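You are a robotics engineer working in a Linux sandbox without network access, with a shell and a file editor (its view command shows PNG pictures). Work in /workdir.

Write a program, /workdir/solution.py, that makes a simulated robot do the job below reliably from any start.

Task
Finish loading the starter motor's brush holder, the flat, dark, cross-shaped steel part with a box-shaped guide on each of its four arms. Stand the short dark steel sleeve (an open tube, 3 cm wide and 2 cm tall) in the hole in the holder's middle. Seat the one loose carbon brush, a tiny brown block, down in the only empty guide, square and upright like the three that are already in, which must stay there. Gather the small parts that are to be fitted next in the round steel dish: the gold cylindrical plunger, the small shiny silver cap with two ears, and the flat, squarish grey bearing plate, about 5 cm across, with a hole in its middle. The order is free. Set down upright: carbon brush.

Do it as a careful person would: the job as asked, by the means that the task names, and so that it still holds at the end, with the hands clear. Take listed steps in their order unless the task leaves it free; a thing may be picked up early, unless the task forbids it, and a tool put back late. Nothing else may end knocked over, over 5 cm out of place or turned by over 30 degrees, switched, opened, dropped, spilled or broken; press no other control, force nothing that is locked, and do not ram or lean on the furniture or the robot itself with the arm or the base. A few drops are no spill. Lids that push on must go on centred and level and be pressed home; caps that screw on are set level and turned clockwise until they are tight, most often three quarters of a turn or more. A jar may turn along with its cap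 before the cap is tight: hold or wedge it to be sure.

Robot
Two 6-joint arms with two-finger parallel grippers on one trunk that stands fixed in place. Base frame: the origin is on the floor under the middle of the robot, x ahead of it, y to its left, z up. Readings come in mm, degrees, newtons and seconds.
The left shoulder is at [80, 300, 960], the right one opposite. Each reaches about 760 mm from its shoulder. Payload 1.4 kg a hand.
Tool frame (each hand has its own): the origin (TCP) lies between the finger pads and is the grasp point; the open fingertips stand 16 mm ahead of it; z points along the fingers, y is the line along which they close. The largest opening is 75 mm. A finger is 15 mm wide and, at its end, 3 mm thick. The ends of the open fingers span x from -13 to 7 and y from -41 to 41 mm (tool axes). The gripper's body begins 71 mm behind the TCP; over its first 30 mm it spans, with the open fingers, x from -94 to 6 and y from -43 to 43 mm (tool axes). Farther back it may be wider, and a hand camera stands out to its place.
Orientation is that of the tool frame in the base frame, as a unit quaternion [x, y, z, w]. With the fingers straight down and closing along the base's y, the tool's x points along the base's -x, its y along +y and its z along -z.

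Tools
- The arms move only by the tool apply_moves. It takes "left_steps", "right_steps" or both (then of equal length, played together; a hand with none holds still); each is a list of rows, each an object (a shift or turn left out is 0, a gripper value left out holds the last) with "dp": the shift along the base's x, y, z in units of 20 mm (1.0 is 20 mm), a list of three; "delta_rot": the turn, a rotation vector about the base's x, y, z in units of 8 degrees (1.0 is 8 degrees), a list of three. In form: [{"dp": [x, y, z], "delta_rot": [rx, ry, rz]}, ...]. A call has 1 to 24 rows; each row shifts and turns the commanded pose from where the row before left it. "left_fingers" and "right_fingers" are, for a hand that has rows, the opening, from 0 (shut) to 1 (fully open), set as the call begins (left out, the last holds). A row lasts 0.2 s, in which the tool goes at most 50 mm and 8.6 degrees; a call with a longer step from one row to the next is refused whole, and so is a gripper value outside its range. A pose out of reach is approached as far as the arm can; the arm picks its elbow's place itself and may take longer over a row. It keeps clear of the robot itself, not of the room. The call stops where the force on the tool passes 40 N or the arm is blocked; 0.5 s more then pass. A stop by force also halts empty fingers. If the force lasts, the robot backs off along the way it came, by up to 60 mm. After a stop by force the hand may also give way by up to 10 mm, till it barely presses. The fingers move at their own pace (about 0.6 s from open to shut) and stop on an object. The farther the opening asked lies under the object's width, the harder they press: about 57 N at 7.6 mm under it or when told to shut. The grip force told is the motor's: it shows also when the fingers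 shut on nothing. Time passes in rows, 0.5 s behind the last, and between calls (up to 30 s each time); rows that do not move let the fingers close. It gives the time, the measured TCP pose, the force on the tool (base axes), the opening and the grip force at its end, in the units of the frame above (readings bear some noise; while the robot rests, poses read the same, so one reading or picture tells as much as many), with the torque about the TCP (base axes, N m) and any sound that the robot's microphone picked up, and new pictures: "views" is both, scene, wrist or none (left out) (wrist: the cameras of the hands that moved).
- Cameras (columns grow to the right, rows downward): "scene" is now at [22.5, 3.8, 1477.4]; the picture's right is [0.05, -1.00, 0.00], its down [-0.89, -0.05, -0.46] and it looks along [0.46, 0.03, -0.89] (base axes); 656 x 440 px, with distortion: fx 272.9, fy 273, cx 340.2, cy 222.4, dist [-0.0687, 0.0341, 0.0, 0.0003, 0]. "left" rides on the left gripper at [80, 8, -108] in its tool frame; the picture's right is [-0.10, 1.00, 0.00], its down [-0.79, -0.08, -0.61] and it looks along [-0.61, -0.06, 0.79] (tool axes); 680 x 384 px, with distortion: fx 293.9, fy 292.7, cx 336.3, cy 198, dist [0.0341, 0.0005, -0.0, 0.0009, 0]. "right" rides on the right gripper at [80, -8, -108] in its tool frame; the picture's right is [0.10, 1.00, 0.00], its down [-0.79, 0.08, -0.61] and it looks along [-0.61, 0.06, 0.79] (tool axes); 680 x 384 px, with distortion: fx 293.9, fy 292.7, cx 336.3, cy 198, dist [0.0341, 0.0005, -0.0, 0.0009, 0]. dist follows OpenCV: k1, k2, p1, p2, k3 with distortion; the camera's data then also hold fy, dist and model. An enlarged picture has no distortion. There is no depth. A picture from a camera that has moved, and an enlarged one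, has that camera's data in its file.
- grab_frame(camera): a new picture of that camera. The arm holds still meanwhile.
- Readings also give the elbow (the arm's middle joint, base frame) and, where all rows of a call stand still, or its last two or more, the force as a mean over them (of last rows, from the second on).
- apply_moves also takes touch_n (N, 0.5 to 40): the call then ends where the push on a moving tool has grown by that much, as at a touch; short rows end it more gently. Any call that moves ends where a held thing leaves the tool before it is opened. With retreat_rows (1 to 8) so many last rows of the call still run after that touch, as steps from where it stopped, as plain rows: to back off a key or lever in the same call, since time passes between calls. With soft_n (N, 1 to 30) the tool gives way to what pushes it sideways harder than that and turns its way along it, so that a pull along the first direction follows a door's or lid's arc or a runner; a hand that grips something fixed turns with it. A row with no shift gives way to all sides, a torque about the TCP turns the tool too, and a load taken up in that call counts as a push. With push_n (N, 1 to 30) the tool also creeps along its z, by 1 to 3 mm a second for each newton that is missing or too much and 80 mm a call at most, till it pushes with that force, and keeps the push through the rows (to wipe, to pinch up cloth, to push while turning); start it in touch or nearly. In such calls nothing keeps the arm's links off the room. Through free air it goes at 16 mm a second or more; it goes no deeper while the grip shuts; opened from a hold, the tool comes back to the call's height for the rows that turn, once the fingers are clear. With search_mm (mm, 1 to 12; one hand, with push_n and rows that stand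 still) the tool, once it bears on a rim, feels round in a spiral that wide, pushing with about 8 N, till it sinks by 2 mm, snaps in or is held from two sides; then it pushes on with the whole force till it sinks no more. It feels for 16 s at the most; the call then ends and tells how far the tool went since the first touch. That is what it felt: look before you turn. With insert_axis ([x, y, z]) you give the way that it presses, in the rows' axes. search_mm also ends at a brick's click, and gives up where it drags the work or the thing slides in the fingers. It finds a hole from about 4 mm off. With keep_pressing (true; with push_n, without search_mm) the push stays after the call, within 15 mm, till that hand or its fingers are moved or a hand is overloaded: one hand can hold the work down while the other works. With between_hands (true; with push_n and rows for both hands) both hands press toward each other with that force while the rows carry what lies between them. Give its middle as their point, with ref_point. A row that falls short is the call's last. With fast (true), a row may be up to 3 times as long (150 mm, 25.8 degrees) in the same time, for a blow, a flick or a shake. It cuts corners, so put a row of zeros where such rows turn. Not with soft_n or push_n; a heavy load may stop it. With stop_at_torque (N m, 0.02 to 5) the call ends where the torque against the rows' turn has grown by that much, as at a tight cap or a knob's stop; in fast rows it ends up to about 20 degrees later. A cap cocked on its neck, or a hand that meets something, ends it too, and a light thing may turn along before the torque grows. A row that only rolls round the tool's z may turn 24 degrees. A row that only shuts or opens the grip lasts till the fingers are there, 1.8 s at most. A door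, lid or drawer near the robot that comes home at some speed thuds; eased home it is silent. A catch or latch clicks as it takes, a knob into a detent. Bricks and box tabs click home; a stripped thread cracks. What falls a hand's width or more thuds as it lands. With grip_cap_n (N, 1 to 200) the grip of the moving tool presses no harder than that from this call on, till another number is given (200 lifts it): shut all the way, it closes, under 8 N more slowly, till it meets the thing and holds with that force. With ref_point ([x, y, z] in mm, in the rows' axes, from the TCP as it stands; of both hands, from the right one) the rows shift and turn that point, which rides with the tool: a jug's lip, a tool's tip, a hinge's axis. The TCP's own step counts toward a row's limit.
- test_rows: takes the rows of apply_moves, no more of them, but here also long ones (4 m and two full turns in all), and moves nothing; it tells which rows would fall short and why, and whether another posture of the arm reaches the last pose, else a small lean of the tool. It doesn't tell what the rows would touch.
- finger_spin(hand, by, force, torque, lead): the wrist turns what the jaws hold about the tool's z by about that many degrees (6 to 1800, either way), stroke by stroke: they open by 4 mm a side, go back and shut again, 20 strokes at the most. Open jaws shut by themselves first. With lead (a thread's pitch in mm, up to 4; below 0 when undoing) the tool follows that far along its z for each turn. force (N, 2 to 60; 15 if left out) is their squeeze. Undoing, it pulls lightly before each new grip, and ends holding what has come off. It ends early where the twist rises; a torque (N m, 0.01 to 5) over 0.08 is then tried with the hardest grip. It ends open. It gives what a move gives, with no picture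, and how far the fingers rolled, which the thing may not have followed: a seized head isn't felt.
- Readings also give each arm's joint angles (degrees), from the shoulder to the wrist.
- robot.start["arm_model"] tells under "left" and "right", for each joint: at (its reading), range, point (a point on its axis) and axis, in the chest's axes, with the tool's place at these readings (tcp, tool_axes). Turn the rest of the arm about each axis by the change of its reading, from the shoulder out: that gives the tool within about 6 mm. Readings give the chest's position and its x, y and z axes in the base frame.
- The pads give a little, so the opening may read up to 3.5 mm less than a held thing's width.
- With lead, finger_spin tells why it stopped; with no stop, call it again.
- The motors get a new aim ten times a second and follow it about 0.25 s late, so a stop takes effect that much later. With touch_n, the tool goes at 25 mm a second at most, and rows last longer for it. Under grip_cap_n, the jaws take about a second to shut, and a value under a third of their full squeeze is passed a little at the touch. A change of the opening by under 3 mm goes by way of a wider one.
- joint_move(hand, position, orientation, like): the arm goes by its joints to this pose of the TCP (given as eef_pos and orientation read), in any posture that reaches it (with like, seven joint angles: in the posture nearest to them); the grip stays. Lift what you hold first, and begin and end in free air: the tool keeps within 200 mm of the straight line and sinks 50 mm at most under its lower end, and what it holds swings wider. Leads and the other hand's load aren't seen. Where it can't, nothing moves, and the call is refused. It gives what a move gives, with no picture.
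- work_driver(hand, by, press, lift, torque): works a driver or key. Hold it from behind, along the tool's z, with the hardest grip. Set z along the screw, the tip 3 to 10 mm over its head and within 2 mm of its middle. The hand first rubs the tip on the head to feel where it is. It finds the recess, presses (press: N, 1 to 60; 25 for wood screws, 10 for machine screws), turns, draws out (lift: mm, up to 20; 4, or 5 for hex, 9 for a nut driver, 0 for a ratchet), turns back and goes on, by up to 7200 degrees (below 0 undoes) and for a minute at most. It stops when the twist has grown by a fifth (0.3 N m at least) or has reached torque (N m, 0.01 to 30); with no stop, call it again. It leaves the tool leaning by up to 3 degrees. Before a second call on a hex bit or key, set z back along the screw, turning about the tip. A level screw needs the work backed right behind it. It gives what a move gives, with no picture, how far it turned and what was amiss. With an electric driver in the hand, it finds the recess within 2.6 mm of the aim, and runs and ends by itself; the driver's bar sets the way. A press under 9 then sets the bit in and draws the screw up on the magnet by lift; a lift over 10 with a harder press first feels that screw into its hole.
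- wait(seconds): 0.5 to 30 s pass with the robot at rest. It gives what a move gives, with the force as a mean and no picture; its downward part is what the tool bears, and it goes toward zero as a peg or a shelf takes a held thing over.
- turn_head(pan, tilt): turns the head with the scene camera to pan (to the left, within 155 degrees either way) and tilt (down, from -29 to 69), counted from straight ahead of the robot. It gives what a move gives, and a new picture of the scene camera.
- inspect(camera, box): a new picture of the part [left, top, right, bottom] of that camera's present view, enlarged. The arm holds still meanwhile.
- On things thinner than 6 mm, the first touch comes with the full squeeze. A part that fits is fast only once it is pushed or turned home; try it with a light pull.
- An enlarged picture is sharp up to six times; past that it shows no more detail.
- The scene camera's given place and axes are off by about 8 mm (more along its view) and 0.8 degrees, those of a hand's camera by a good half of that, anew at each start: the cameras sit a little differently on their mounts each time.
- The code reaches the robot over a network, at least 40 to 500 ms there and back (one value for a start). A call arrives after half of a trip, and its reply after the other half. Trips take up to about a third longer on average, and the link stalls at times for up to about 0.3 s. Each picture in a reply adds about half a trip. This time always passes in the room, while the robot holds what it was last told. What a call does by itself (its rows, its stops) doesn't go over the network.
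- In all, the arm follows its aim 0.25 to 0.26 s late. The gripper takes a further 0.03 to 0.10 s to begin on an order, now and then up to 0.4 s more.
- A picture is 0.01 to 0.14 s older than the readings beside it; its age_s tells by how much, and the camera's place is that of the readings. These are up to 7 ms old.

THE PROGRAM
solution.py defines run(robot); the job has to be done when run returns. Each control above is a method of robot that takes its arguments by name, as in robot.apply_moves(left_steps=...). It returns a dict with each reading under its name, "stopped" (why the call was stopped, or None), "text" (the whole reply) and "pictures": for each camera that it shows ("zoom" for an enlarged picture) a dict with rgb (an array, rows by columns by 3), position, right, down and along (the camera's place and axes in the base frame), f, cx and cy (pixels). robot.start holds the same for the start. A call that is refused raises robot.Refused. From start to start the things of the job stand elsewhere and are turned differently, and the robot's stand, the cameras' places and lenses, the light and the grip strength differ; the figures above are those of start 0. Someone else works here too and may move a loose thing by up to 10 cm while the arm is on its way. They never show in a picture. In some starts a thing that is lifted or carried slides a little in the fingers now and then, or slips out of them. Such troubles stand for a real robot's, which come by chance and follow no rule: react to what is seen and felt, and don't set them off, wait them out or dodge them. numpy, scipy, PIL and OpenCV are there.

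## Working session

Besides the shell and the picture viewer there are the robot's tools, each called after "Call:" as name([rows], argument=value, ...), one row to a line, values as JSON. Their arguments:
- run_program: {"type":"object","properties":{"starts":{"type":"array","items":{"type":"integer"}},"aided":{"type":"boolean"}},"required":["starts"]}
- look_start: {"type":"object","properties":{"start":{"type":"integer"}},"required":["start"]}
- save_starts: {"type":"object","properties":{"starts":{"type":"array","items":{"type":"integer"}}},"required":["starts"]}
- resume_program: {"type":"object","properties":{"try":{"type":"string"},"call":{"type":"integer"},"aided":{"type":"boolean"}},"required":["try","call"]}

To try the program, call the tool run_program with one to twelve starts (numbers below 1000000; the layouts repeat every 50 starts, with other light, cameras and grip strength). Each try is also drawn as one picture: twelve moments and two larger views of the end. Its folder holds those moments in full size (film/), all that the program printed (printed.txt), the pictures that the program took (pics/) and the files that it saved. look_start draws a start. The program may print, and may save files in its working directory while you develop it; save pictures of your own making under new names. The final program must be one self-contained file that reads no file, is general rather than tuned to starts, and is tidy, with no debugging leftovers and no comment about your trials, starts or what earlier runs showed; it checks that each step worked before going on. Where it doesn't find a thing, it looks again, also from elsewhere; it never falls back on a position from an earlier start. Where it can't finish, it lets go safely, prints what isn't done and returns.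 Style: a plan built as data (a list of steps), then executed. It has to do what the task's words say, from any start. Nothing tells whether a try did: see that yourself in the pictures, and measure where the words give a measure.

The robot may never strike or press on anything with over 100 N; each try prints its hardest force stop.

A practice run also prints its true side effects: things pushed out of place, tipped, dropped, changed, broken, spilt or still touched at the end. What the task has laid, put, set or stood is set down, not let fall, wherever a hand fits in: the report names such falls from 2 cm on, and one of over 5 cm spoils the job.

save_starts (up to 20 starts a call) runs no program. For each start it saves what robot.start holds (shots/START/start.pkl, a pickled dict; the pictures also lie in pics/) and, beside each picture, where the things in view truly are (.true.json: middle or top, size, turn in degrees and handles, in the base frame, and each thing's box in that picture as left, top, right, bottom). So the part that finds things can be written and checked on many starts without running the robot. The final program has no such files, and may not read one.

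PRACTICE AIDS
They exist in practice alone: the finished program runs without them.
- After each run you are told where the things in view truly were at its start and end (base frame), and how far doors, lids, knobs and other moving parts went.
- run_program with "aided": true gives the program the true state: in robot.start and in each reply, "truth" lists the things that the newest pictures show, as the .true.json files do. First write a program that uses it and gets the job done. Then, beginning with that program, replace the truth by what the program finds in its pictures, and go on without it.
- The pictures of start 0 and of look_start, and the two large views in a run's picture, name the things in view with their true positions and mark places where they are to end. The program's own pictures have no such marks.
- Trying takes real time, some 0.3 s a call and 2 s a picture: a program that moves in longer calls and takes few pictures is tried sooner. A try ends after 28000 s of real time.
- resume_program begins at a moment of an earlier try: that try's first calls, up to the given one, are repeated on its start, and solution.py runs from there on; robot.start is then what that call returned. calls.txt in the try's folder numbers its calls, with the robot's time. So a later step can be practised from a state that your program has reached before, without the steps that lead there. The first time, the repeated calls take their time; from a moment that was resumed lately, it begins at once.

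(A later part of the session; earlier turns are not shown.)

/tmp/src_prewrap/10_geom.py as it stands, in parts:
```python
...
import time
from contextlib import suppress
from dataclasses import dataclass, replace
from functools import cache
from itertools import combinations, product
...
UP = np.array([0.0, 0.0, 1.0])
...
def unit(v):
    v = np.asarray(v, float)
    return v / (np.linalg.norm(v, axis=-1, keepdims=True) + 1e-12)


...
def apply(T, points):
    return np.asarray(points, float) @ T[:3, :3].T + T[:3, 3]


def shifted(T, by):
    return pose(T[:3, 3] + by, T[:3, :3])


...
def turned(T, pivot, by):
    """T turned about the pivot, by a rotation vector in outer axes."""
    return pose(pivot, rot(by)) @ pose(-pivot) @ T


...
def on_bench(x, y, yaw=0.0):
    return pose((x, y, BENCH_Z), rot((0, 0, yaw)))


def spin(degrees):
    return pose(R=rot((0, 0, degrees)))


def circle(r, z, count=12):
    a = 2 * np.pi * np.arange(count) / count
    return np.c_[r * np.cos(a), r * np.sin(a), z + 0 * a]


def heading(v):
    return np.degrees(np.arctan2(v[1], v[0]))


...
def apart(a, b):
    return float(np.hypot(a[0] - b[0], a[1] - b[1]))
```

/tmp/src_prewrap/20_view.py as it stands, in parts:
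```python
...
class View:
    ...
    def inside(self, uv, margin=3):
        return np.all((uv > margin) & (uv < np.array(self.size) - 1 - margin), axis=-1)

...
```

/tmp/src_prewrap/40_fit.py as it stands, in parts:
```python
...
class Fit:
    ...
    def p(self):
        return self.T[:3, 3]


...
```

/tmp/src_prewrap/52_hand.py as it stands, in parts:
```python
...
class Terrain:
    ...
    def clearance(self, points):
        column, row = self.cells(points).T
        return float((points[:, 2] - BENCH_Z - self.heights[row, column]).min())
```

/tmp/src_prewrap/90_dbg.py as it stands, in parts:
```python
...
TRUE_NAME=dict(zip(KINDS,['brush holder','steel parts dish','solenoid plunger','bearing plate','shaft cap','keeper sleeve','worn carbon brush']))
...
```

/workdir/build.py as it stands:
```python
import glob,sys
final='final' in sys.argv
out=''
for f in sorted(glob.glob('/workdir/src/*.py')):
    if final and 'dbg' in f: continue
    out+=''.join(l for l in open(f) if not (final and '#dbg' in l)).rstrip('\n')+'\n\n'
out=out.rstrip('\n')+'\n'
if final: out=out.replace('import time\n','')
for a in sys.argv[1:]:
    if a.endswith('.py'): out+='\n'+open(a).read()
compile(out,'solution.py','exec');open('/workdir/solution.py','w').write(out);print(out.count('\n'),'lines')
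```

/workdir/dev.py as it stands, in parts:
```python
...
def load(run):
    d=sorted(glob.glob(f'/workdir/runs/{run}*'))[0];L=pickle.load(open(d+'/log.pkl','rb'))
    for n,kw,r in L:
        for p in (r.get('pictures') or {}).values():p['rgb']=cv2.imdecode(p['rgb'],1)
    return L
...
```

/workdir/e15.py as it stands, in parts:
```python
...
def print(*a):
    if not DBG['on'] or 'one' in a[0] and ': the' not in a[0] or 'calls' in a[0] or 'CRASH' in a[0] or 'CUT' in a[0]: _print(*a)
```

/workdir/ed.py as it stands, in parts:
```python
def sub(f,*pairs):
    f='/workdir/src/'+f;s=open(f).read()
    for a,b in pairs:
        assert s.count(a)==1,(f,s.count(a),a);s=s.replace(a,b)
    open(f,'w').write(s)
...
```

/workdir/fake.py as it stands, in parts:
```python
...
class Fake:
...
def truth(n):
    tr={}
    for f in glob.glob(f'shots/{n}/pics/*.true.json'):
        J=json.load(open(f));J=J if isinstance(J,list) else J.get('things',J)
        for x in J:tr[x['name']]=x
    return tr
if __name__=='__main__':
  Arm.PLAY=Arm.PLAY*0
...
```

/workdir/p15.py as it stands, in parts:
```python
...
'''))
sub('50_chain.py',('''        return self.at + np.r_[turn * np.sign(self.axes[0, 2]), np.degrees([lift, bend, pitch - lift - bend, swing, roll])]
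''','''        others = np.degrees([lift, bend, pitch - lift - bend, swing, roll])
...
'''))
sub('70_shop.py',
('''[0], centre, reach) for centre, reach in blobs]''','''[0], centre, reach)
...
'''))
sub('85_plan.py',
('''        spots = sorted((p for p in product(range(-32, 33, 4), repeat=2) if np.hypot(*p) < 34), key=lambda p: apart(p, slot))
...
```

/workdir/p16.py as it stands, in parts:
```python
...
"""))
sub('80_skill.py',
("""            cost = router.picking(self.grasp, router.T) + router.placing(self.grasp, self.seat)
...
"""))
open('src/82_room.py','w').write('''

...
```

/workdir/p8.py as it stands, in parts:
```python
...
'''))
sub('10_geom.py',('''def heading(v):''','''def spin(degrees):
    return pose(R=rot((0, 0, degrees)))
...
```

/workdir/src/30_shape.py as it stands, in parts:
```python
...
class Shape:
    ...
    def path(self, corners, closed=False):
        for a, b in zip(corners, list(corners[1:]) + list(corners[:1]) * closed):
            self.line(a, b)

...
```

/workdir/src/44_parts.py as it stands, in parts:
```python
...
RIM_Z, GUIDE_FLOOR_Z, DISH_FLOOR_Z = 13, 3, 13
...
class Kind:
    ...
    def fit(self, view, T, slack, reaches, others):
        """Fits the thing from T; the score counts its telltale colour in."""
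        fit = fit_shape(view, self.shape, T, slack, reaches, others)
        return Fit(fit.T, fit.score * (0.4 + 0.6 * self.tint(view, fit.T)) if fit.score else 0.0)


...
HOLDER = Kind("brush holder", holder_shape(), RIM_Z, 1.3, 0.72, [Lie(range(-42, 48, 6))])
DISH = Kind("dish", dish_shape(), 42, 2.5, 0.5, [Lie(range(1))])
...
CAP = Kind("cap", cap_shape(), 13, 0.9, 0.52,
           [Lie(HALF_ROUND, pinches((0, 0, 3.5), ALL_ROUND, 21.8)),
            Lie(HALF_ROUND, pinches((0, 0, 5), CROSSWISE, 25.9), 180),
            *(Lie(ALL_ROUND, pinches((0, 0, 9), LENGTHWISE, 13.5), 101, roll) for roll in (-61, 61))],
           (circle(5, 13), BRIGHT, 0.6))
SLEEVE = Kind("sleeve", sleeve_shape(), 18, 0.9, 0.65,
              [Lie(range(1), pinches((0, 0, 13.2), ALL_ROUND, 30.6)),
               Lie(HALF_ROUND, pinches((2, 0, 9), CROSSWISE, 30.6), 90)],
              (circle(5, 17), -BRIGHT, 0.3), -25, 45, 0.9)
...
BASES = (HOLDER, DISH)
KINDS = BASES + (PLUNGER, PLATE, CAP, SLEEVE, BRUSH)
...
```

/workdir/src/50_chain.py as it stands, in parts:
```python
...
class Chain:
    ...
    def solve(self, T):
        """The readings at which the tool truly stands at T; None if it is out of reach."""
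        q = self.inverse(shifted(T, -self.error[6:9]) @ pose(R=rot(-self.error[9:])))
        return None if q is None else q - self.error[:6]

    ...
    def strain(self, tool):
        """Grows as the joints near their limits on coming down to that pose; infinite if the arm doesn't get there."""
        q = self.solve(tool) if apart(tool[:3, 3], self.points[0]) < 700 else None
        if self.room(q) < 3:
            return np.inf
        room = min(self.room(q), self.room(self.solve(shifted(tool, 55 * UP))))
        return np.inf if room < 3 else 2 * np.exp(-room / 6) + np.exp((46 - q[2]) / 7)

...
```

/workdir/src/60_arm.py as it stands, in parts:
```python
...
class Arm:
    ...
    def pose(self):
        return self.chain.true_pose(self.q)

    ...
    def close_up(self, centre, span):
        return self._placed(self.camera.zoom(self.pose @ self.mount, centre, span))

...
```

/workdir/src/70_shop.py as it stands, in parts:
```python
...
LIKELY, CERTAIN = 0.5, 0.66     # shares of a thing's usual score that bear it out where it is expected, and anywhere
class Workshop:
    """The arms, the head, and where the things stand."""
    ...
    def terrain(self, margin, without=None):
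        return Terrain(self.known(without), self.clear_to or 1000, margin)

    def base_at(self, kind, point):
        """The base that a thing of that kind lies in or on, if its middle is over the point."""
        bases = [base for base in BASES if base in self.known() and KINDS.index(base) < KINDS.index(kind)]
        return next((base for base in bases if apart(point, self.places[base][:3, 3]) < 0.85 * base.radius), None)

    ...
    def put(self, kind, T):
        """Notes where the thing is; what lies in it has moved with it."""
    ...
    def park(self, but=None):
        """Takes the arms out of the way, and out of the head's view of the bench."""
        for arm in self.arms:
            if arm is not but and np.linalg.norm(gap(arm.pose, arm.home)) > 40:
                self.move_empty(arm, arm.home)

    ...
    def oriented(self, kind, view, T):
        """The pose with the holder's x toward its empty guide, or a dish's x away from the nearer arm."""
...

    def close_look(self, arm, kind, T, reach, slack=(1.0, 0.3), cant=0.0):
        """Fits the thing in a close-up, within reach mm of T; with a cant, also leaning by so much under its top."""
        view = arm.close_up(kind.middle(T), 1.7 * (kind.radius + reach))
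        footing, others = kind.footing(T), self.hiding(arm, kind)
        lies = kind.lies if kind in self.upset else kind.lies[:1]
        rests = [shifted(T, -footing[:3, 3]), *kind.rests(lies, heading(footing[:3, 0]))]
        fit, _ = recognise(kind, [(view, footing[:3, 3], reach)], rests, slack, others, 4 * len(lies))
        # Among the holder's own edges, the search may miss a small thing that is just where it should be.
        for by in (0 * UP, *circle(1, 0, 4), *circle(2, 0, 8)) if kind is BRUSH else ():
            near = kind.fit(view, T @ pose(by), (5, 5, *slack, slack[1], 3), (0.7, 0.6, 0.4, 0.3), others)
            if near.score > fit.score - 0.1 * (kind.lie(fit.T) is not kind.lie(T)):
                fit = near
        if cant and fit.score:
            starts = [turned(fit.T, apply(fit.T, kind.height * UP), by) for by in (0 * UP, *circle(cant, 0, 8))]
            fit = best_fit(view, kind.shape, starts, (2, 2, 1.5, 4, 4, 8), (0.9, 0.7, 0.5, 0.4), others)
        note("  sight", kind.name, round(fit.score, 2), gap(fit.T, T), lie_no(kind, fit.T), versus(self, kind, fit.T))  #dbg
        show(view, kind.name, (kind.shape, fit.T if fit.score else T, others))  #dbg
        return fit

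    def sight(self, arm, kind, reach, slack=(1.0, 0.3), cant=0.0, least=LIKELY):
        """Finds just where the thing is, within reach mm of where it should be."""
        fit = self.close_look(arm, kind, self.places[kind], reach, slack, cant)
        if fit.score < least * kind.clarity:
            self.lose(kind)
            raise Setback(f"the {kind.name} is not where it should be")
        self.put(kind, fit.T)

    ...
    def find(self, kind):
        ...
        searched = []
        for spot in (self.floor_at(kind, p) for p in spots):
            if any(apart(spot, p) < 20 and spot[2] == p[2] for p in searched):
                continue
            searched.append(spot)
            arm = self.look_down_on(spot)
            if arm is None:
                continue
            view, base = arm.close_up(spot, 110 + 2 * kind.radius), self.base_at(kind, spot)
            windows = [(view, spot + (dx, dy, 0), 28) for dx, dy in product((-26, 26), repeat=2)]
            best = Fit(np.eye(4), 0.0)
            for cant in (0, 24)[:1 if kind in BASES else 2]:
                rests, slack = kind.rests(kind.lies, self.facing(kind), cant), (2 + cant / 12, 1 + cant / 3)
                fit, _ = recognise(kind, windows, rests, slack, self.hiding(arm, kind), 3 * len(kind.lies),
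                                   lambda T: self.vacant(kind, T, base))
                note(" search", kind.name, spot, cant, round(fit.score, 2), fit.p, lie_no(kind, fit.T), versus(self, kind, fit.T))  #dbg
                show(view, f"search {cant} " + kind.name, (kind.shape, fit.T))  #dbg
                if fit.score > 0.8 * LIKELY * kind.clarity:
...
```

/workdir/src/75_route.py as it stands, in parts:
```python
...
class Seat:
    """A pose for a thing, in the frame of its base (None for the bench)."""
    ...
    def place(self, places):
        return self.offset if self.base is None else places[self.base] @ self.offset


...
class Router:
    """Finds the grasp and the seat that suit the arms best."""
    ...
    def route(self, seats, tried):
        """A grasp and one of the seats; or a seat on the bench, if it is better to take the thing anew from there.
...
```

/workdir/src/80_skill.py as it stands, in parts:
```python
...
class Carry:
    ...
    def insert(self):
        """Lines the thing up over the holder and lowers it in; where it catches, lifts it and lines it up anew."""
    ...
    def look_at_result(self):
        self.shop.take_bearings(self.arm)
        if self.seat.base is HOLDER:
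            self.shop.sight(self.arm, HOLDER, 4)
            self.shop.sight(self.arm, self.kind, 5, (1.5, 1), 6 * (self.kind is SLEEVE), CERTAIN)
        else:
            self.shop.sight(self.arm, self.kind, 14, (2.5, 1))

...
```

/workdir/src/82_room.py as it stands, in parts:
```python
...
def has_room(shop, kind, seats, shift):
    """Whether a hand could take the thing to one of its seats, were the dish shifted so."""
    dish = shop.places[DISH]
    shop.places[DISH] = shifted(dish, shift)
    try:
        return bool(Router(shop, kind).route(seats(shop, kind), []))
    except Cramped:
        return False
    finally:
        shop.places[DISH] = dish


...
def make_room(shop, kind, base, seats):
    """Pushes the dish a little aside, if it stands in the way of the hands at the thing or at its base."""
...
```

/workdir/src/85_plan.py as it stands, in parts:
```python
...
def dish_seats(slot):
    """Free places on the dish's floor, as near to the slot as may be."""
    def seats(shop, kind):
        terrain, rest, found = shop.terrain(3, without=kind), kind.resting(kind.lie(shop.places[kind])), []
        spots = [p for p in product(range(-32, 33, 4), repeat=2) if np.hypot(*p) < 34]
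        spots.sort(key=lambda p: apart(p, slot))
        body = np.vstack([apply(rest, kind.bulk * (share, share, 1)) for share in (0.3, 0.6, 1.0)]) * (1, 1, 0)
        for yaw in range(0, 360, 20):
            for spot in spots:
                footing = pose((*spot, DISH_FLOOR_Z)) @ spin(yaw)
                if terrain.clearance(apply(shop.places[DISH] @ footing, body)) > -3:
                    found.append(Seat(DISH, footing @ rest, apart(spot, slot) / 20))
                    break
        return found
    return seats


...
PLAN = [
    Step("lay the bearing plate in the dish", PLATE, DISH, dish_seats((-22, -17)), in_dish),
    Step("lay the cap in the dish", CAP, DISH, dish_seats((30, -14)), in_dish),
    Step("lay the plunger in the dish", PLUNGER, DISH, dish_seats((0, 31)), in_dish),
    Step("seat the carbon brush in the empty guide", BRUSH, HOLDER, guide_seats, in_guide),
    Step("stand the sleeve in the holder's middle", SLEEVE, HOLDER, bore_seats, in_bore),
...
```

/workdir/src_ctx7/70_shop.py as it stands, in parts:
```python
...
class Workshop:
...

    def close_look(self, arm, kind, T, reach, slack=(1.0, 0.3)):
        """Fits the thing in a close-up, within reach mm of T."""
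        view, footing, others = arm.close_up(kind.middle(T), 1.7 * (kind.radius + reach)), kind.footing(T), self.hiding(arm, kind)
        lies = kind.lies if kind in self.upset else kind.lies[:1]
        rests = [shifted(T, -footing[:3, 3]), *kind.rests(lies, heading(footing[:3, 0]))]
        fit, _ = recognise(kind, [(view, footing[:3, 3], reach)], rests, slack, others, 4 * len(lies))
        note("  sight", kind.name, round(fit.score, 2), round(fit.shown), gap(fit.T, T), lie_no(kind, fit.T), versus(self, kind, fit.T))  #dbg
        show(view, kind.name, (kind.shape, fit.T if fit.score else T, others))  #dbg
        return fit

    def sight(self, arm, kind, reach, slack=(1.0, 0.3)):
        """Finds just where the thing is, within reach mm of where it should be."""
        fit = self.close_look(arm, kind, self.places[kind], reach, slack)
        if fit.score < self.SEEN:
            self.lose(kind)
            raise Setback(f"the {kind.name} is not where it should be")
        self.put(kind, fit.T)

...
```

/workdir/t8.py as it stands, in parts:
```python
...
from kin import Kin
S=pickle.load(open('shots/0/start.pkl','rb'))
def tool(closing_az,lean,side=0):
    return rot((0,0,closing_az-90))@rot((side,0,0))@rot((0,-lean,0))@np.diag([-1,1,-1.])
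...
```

View /workdir/v/m.png

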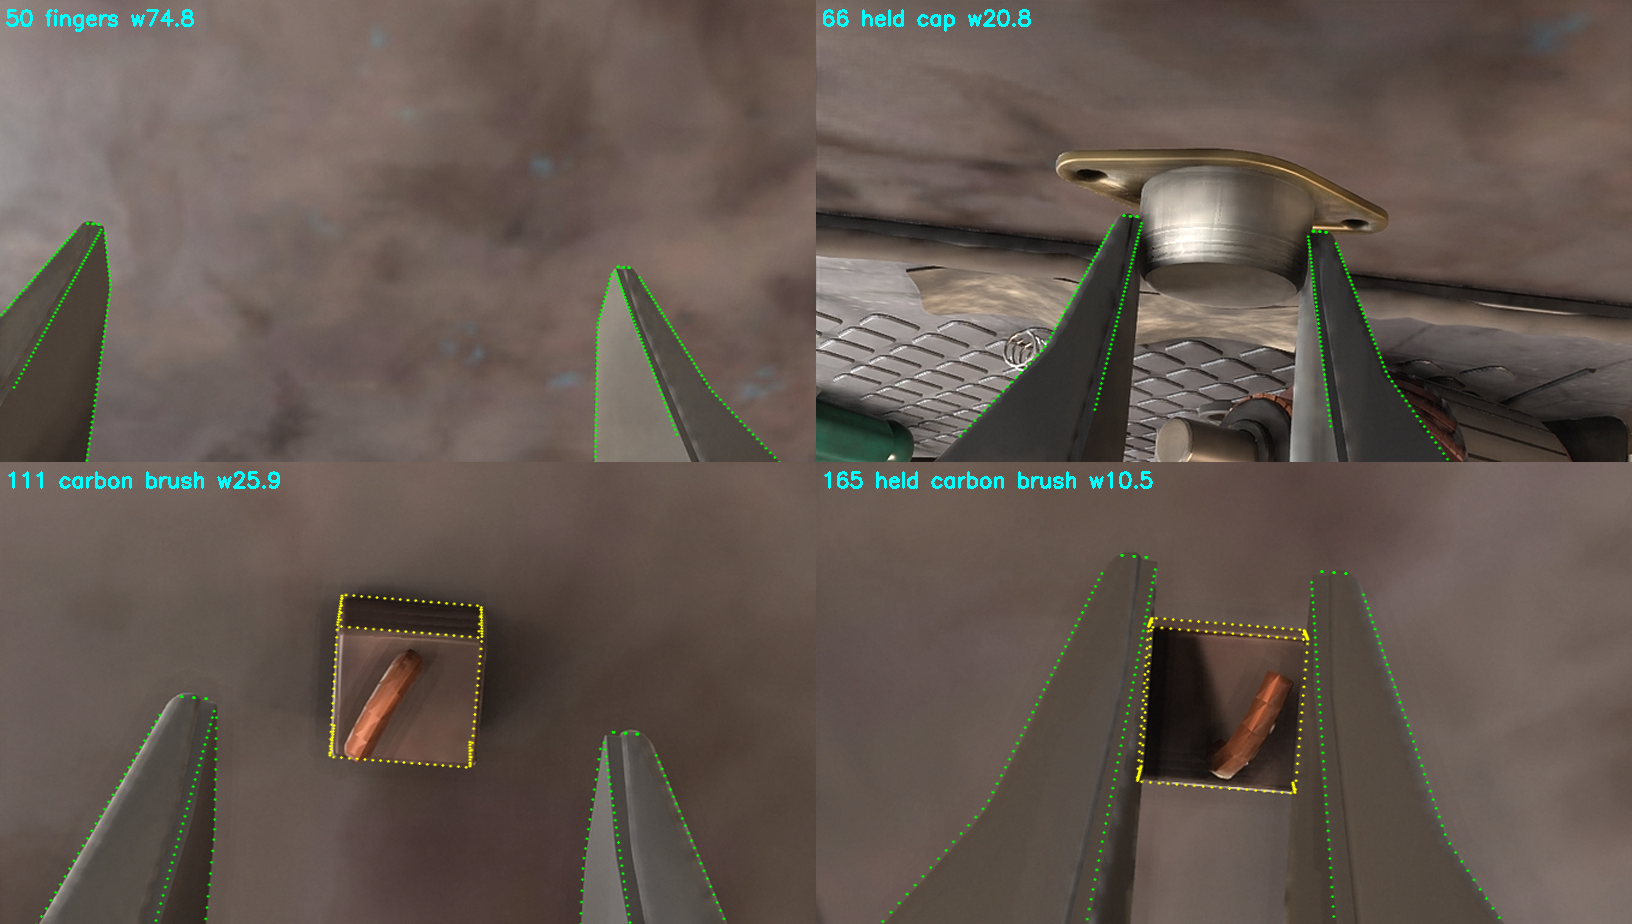

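```bash
cd /workdir && cat > t73.py <<'E'
# offline: mixed layouts -> can all steps be routed   (t73.py FROM TO | t73.py s SEEDS.. | t73.py L FROM TO = real layouts with noise)
from fake import *
import dev,sys,collections
from multiprocessing import Pool
Arm.PLAY=Arm.PLAY*0
Workshop.take_bearings=lambda *a:None;Workshop.sight=lambda *a:True;Workshop.survey=lambda s:None
dev.note=lambda *a,**k:None
LAY={int(os.path.basename(d)):None for d in glob.glob('shots/*')}
for n in list(LAY):
    tr=truth(n)
    if any(TRUE_NAME[k] not in tr for k in KINDS):del LAY[n]
    else:LAY[n]={k:(np.array(tr[TRUE_NAME[k]]['centre'][:2]),tr[TRUE_NAME[k]].get('yaw',0)) for k in KINDS}
NS=sorted(LAY);S=pickle.load(open('shots/0/start.pkl','rb'));REAL=sys.argv[1]=='L' or 'L' in os.environ
def layout(seed):
    rng=np.random.default_rng(seed);off=rng.normal(0,(7,5))
    if REAL:n=NS[seed%len(NS)];return {k:on_bench(*(p+off+rng.normal(0,1,2)),y) for k,(p,y) in LAY[n].items()},n
    h=np.array([rng.choice([470,520,570]),rng.choice([-50,-100,-150])]);P={HOLDER:on_bench(*(h+off),-90)}
    for k in KINDS[1:]:
        for _ in range(200):
            L=LAY[rng.choice(NS)];T=on_bench(*(L[k][0]-L[HOLDER][0]+h+off),rng.uniform(0,360))
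            if all(apart(T[:3,3],Q[:3,3])>k.radius+o.radius+(28 if o in BASES else 12) for o,Q in P.items()) and T[0,3]<695:break
        P[k]=T
    return P,-1
def one(seed):
    P,n=layout(seed);R=Fake(S);shop=Workshop(R);t0=time.process_time()
    lim=P[HOLDER][0,3]+160;shop.map=type("M",(),dict(is_clear=lambda s,p:p[:,0]<lim))();shop.park()
    for a in shop.arms:a.mount_score=1
    for k in KINDS:shop.put(k,shop.oriented(k,None,P[k]) if k is DISH else P[k])
    shop.stale=False;out=[];todo=list(PLAN);costs=[]
    dev.note=lambda *a,**k:costs.append(a[2]) if a[0]=='route' else None
    for rnd in range(2):
      fails=[]
      for step in list(todo):
        s=step.kind;res='';why=''
        for _ in range(5):
            try:
                try:g,seat=Router(shop,s).route(step.seats(shop,s),[])
                except Cramped as e:
                    why=e;make_room(shop,s,step.base,step.seats);res+='push';continue
            except Setback:break
            shop.put(s,seat.place(shop.places))
            if seat.base:todo.remove(step);break
            res+='relay'
        if step in todo:fails.append(f'{seed} L{n} {why} thing {shop.places[s][:2,3].round()} yaw {heading(shop.places[s][:3,0]):.0f} dish {shop.places[DISH][:2,3].round()} holder {shop.places[HOLDER][:2,3].round()}'.replace('.00',''))
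        else:out.append((s.name,res+('late' if rnd else ''),'hard' if costs[-1]>4 else ''))
    return out,fails,time.process_time()-t0
if __name__=='__main__':
    A=sys.argv[1:]
    with Pool(2) as p:res=p.map(one,map(int,A[1:]) if A[0]=='s' else range(int(A[-2]),int(A[-1])),1)
    print(len(NS),'layouts;',len(res),'cases;',sum(bool(r[1]) for r in res),'failed; cpu mean/max',np.mean([r[2] for r in res]).round(1),round(max(r[2] for r in res)))
    print('; '.join(f'{" ".join(k)}: {v}' for k,v in sorted(collections.Counter(x for r in res for x in r[0]).items())))
    for r in res:
        for f in r[1]:print(f)
E
cat > p17.py <<'E'
from ed import *
sub('70_shop.py',
("""    def close_look(self, arm, kind, T, reach, slack=(1.0, 0.3), cant=0.0):
        \"\"\"Fits the thing in a close-up, within reach mm of T; with a cant, also leaning by so much under its top.\"\"\"
""","""    def close_look(self, arm, kind, T, reach, slack=(1.0, 0.3)):
        \"\"\"Fits the thing in a close-up, within reach mm of T.\"\"\"
"""),
("""        if cant and fit.score:
            starts = [turned(fit.T, apply(fit.T, kind.height * UP), by) for by in (0 * UP, *circle(cant, 0, 8))]
""","""        # A sleeve that has caught on the holder's floor plate leans, though its top looks centred.
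        if kind is SLEEVE and fit.score and self.base_at(kind, fit.p) is HOLDER:
            starts = [turned(fit.T, apply(fit.T, kind.height * UP), by) for by in (0 * UP, *circle(6, 0, 8))]
"""),
("slack=(1.0, 0.3), cant=0.0, least=LIKELY):","slack=(1.0, 0.3), least=LIKELY):"),
("reach, slack, cant)\n        if fit.score < least","reach, slack)\n        if fit.score < least"),
("""            view, base = arm.close_up(spot, 110 + 2 * kind.radius), self.base_at(kind, spot)
""","""            base = self.base_at(kind, spot)
            if base is HOLDER:
                self.sight(arm, HOLDER, 8)
            view = arm.close_up(spot, 110 + 2 * kind.radius)
"""))
sub('80_skill.py',("5, (1.5, 1), 6 * (self.kind is SLEEVE), CERTAIN)","5, (1.5, 1), CERTAIN)"))
E
python p17.py; grep -n "cant" src/7*.py src/8*.py | cut -c1-140
```

```text
src/70_shop.py:122:    def vacant(self, kind, T, base):
src/70_shop.py:143:                                  count=6 if kind is BRUSH else 2, allowed=lambda T: self.vacant(kind, T, None))
src/70_shop.py:272:            for cant in (0, 24)[:1 if kind in BASES else 2]:
src/70_shop.py:273:                rests, slack = kind.rests(kind.lies, self.facing(kind), cant), (2 + cant / 12, 1 + cant / 3)
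src/70_shop.py:275:                                   lambda T: self.vacant(kind, T, base))
src/70_shop.py:276:                note(" search", kind.name, spot, cant, round(fit.score, 2), fit.p, lie_no(kind, fit.T), versus(self, kind
src/70_shop.py:277:                show(view, f"search {cant} " + kind.name, (kind.shape, fit.T))  #dbg
```

Call:
save_starts(starts=[30,31,32,33,34,35,36,37,38,39,40,41,42])

```text
shots/30: start.pkl, pics/000_scene.true.json, pics/000_right.true.json, pics/000_left.true.json
shots/31: start.pkl, pics/000_scene.true.json, pics/000_right.true.json, pics/000_left.true.json
shots/32: start.pkl, pics/000_scene.true.json, pics/000_right.true.json, pics/000_left.true.json
shots/33: start.pkl, pics/000_scene.true.json, pics/000_right.true.json, pics/000_left.true.json
shots/34: start.pkl, pics/000_scene.true.json, pics/000_right.true.json, pics/000_left.true.json
shots/35: start.pkl, pics/000_scene.true.json, pics/000_right.true.json, pics/000_left.true.json
shots/36: start.pkl, pics/000_scene.true.json, pics/000_right.true.json, pics/000_left.true.json
shots/37: start.pkl, pics/000_scene.true.json, pics/000_right.true.json, pics/000_left.true.json
shots/38: start.pkl, pics/000_scene.true.json, pics/000_right.true.json, pics/000_left.true.json
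shots/39: start.pkl, pics/000_scene.true.json, pics/000_right.true.json, pics/000_left.true.json
shots/40: start.pkl, pics/000_scene.true.json, pics/000_right.true.json, pics/000_left.true.json
shots/41: start.pkl, pics/000_scene.true.json, pics/000_right.true.json, pics/000_left.true.json
shots/42: start.pkl, pics/000_scene.true.json, pics/000_right.true.json, pics/000_left.true.json
```

```bash
cd /workdir; time python t73.py 0 200 | cut -c1-700
```

```text
38 layouts; 200 cases; 5 failed; cpu mean/max 3.4 16
bearing plate  : 185; bearing plate relay : 13; cap  : 160; cap relay : 37; carbon brush  : 140; carbon brush  hard: 2; carbon brush relay : 58; plunger  : 188; plunger relay : 12; sleeve  : 194; sleeve relay : 6
20 L-1 no hand gets at the cap thing [683 -13] yaw -110 dish [ 601  189] holder [567 -44]
69 L-1 no hand gets the bearing plate to its place thing [ 612  292] yaw 3 dish [ 625   52] holder [ 575 -148]
113 L-1 no hand gets at the cap thing [694 -15] yaw 176 dish [ 631  153] holder [581 -47]
148 L-1 no hand gets the bearing plate to its place thing [ 503  296] yaw 79 dish [ 621   46] holder [ 571 -154]
156 L-1 no hand gets at the cap thing [685 -19] yaw 152 dish [ 643  243] holder [569 -50]
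real	5m46.677s
user	11m19.678s
sys	0m1.400s
```

```bash
cd /workdir && cat > p18.py <<'E'
from ed import *
sub('85_plan.py',
("""    \"\"\"Free places on the dish's floor, as near to the slot as may be.\"\"\"
""","""    \"\"\"Free places on the dish's floor; the farther from the slot, the dearer and the fewer they are.\"\"\"
"""),
("""        for yaw in range(0, 360, 20):
            for spot in spots:
                footing = pose((*spot, DISH_FLOOR_Z)) @ spin(yaw)
                if terrain.clearance(apply(shop.places[DISH] @ footing, body)) > -3:
                    found.append(Seat(DISH, footing @ rest, apart(spot, slot) / 20))
                    break
""","""        for yaw in range(0, 360, 20):
            left = spots
            while left:
                spot, *left = left
                footing = pose((*spot, DISH_FLOOR_Z)) @ spin(yaw)
                if terrain.clearance(apply(shop.places[DISH] @ footing, body)) > -3:
                    found.append(Seat(DISH, footing @ rest, apart(spot, slot) / 20))
                    left = [p for p in left if apart(p, spot) > 5 + 0.5 * apart(spot, slot)]
"""))
sub('50_chain.py',
("""        room = min(self.room(q), self.room(self.solve(shifted(tool, 55 * UP))))
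""","""        above = shifted(tool, 55 * UP + 14 * unit((self.points[0] - tool[:3, 3]) * (1, 1, 0)) * (q[2] < 40))
        room = min(self.room(q), self.room(self.solve(above)))
"""))
E
python p18.py; time python t73.py s 20 69 113 148 156 | cut -c1-500; time python t73.py 0 120 | cut -c1-700
```

```text
38 layouts; 5 cases; 2 failed; cpu mean/max 10.6 12
bearing plate  : 5; cap  : 2; cap relay : 2; carbon brush  : 2; carbon brush relay : 3; plunger  : 4; sleeve  : 5
113 L-1 no hand gets at the cap thing [694 -15] yaw 176 dish [ 631  153] holder [581 -47]
148 L-1 no hand gets the plunger to its place thing [ 471   40] yaw -20 dish [ 647   71] holder [ 571 -154]
38 layouts; 120 cases; 1 failed; cpu mean/max 3.7 16
bearing plate  : 120; cap  : 95; cap relay : 24; carbon brush  : 86; carbon brush relay : 34; plunger  : 118; plunger relay : 2; sleeve  : 115; sleeve relay : 5
113 L-1 no hand gets at the cap thing [694 -15] yaw 176 dish [ 631  153] holder [581 -47]
real	0m30.959s
user	0m53.864s
sys	0m0.122s

real	3m47.761s
user	7m29.387s
sys	0m0.828s
```

```bash
cd /workdir && sed -i "s/dev.note=lambda \*a,\*\*k:costs.append(a\[2\]) if a\[0\]=='route' else None/dev.note=lambda *a,**k:(costs.append(a[2]) if a[0]=='route' else None,print(*a) if 'V' in os.environ and a[0] in('route','push') else None)/" t73.py && V=1 python t73.py s 148 69 | cut -c1-200; python - <<'E'
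import os,sys
sys.argv=['x','0']
os.chdir('/workdir');sys.path.insert(0,'.')
from t73 import *
print([ (n,(L[DISH][0]).astype(int).tolist()) for n,L in sorted(LAY.items()) if min(apart(L[DISH][0],(80,s)) for s in(300,-300))>560])
print([ (n,(L[CAP][0]).astype(int).tolist()) for n,L in sorted(LAY.items()) if min(apart(L[CAP][0],(80,s)) for s in(300,-300))>610])
E
```

```text
route bearing plate 1.32 left lean 37 closing 93 dish [-24.00  -8.00  13.00] 0
route cap 2.42 right lean 49 closing 119 dish [ 28.00 -16.00  13.00] -80
route plunger 1.44 left lean 42 closing 24 dish [  0.00  32.00  13.00] 0
route carbon brush 3.56 right lean 37 closing 116 None [ 565.00 -225.00  800.00] -60
route carbon brush 2.9 right lean -35 closing -150 brush holder [ 26.00   0.00   3.00] 180
route sleeve 0.81 right lean -35 closing -116 brush holder [ 0.00  0.00  0.00] 75
route bearing plate 1.64 left lean 37 closing 79 dish [-12.00  -8.00  13.00] 100
route cap 2.61 right lean 49 closing 100 dish [32.00 -8.00 13.00] -100
route plunger 1.43 left lean 46 closing 70 dish [  0.00  32.00  13.00] 0
push left [ 25.46  25.46   0.00] [544.10 -10.87 840.12] lean 49 closing 60 dish [ 621.32   45.95  800.00]
route carbon brush 2.71 right lean -35 closing -128 brush holder [ 26.00   0.00   3.00] 0
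route sleeve 0.76 right lean -35 closing -141 brush holder [ 0.00  0.00  0.00] -150
38 layouts; 2 cases; 1 failed; cpu mean/max 11.4 12
bearing plate  : 2; cap  : 2; carbon brush  : 1; carbon brush relay : 1; plunger  : 1; sleeve  : 2
148 L-1 no hand gets the plunger to its place thing [ 471   40] yaw -20 dish [ 647   71] holder [ 571 -154]
[(1, [620, 150]), (8, [620, 100]), (27, [611, 106]), (31, [620, 150]), (38, [599, 24]), (41, [604, 42]), (42, [620, 50])]
[(1, [674, -101]), (8, [668, -73]), (17, [666, -19]), (27, [669, -72]), (31, [689, 34]), (36, [664, -81]), (41, [654, -88])]
```

```bash
cd /workdir && sed -n 1,30p src/10_geom.py | head -40 && cat > p19.py <<'E'
from ed import *
sub('85_plan.py',
("""    \"\"\"Free places on the dish's floor; the farther from the slot, the dearer and the fewer they are.\"\"\"
""","""    \"\"\"Free places on the dish's floor or, if need be, just above it; the farther from the slot, the fewer.\"\"\"
"""),
("""        for yaw in range(0, 360, 20):
""","""        for lift, yaw in product((0, 9), range(0, 360, 20)):
"""),
("""pose((*spot, DISH_FLOOR_Z)) @ spin(yaw)""","""pose((*spot, DISH_FLOOR_Z + lift)) @ spin(yaw)"""),
("""apart(spot, slot) / 20))""","""apart(spot, slot) / 20 + lift / 3))"""))
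sub('82_room.py',
("""    dish = shop.places[DISH]
    shop.places[DISH] = shifted(dish, shift)
    try:
        return bool(Router(shop, kind).route(seats(shop, kind), []))
    except Cramped:
        return False
    finally:
        shop.places[DISH] = dish
""","""    then = copy(shop)
    then.places = {other: shifted(T, shift * (DISH in (other, shop.inside[other]))) for other, T in shop.places.items()}
    try:
        return bool(Router(then, kind).route(seats(then, kind), []))
    except Cramped:
        return False
"""))
sub('10_geom.py',("from contextlib import suppress\n","from contextlib import suppress\nfrom copy import copy\n"))
E
python p19.py; V=1 python t73.py s 148 | cut -c1-150; time python t73.py L 0 114 | cut -c1-700
```

```text
"""Finishes loading a starter motor's brush holder, and gathers the parts to be fitted next in the dish.

The job is PLAN, a list of steps near the end of this file, which run() carries out.

Seeing: the head maps the bench and finds the things by fitting models of their edges. The motors' readings are
too rough for the holder, so each hand's camera finds its true pose from the bench's own mottling, and looks at
the thing before it is taken, while it is held, and after it is set down. A step counts as done only when the
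thing is seen in its place. After a setback the hand is emptied, the bench is looked over and the step begins anew.

Lengths are in mm and angles in degrees; a pose is a 4 x 4 matrix, in the base frame unless said otherwise.
"""
import time
from contextlib import suppress
from dataclasses import dataclass, replace
from functools import cache
from itertools import combinations, product

import cv2
import numpy as np
from scipy.ndimage import binary_fill_holes
from scipy.spatial import ConvexHull
from scipy.spatial.transform import Rotation

BENCH_Z = 800.0
UP = np.array([0.0, 0.0, 1.0])


# ---------------------------------------------------------------- geometry

def unit(v):
route bearing plate 1.64 left lean 37 closing 79 dish [-12.00  -8.00  13.00] 100
route cap 2.61 right lean 49 closing 100 dish [32.00 -8.00 13.00] -100
route plunger 4.32 left lean 42 closing 70 dish [  0.00  32.00  22.00] 0
route carbon brush 2.71 right lean -35 closing -128 brush holder [ 26.00   0.00   3.00] 0
route sleeve 0.76 right lean -35 closing -141 brush holder [ 0.00  0.00  0.00] -150
38 layouts; 1 cases; 0 failed; cpu mean/max 10.5 11
bearing plate  : 1; cap  : 1; carbon brush  : 1; plunger  hard: 1; sleeve  : 1
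38 layouts; 114 cases; 0 failed; cpu mean/max 4.7 18
bearing plate  : 111; bearing plate push : 1; bearing plate relay : 2; cap  : 93; cap  hard: 1; cap push hard: 1; cap relay : 19; carbon brush  : 88; carbon brush  hard: 1; carbon brush relay : 25; plunger  : 114; sleeve  : 102; sleeve relay : 12
real	4m37.284s
user	9m1.430s
sys	0m0.781s
```

```bash
cd /workdir; python build.py
```

```text
2127 lines
```

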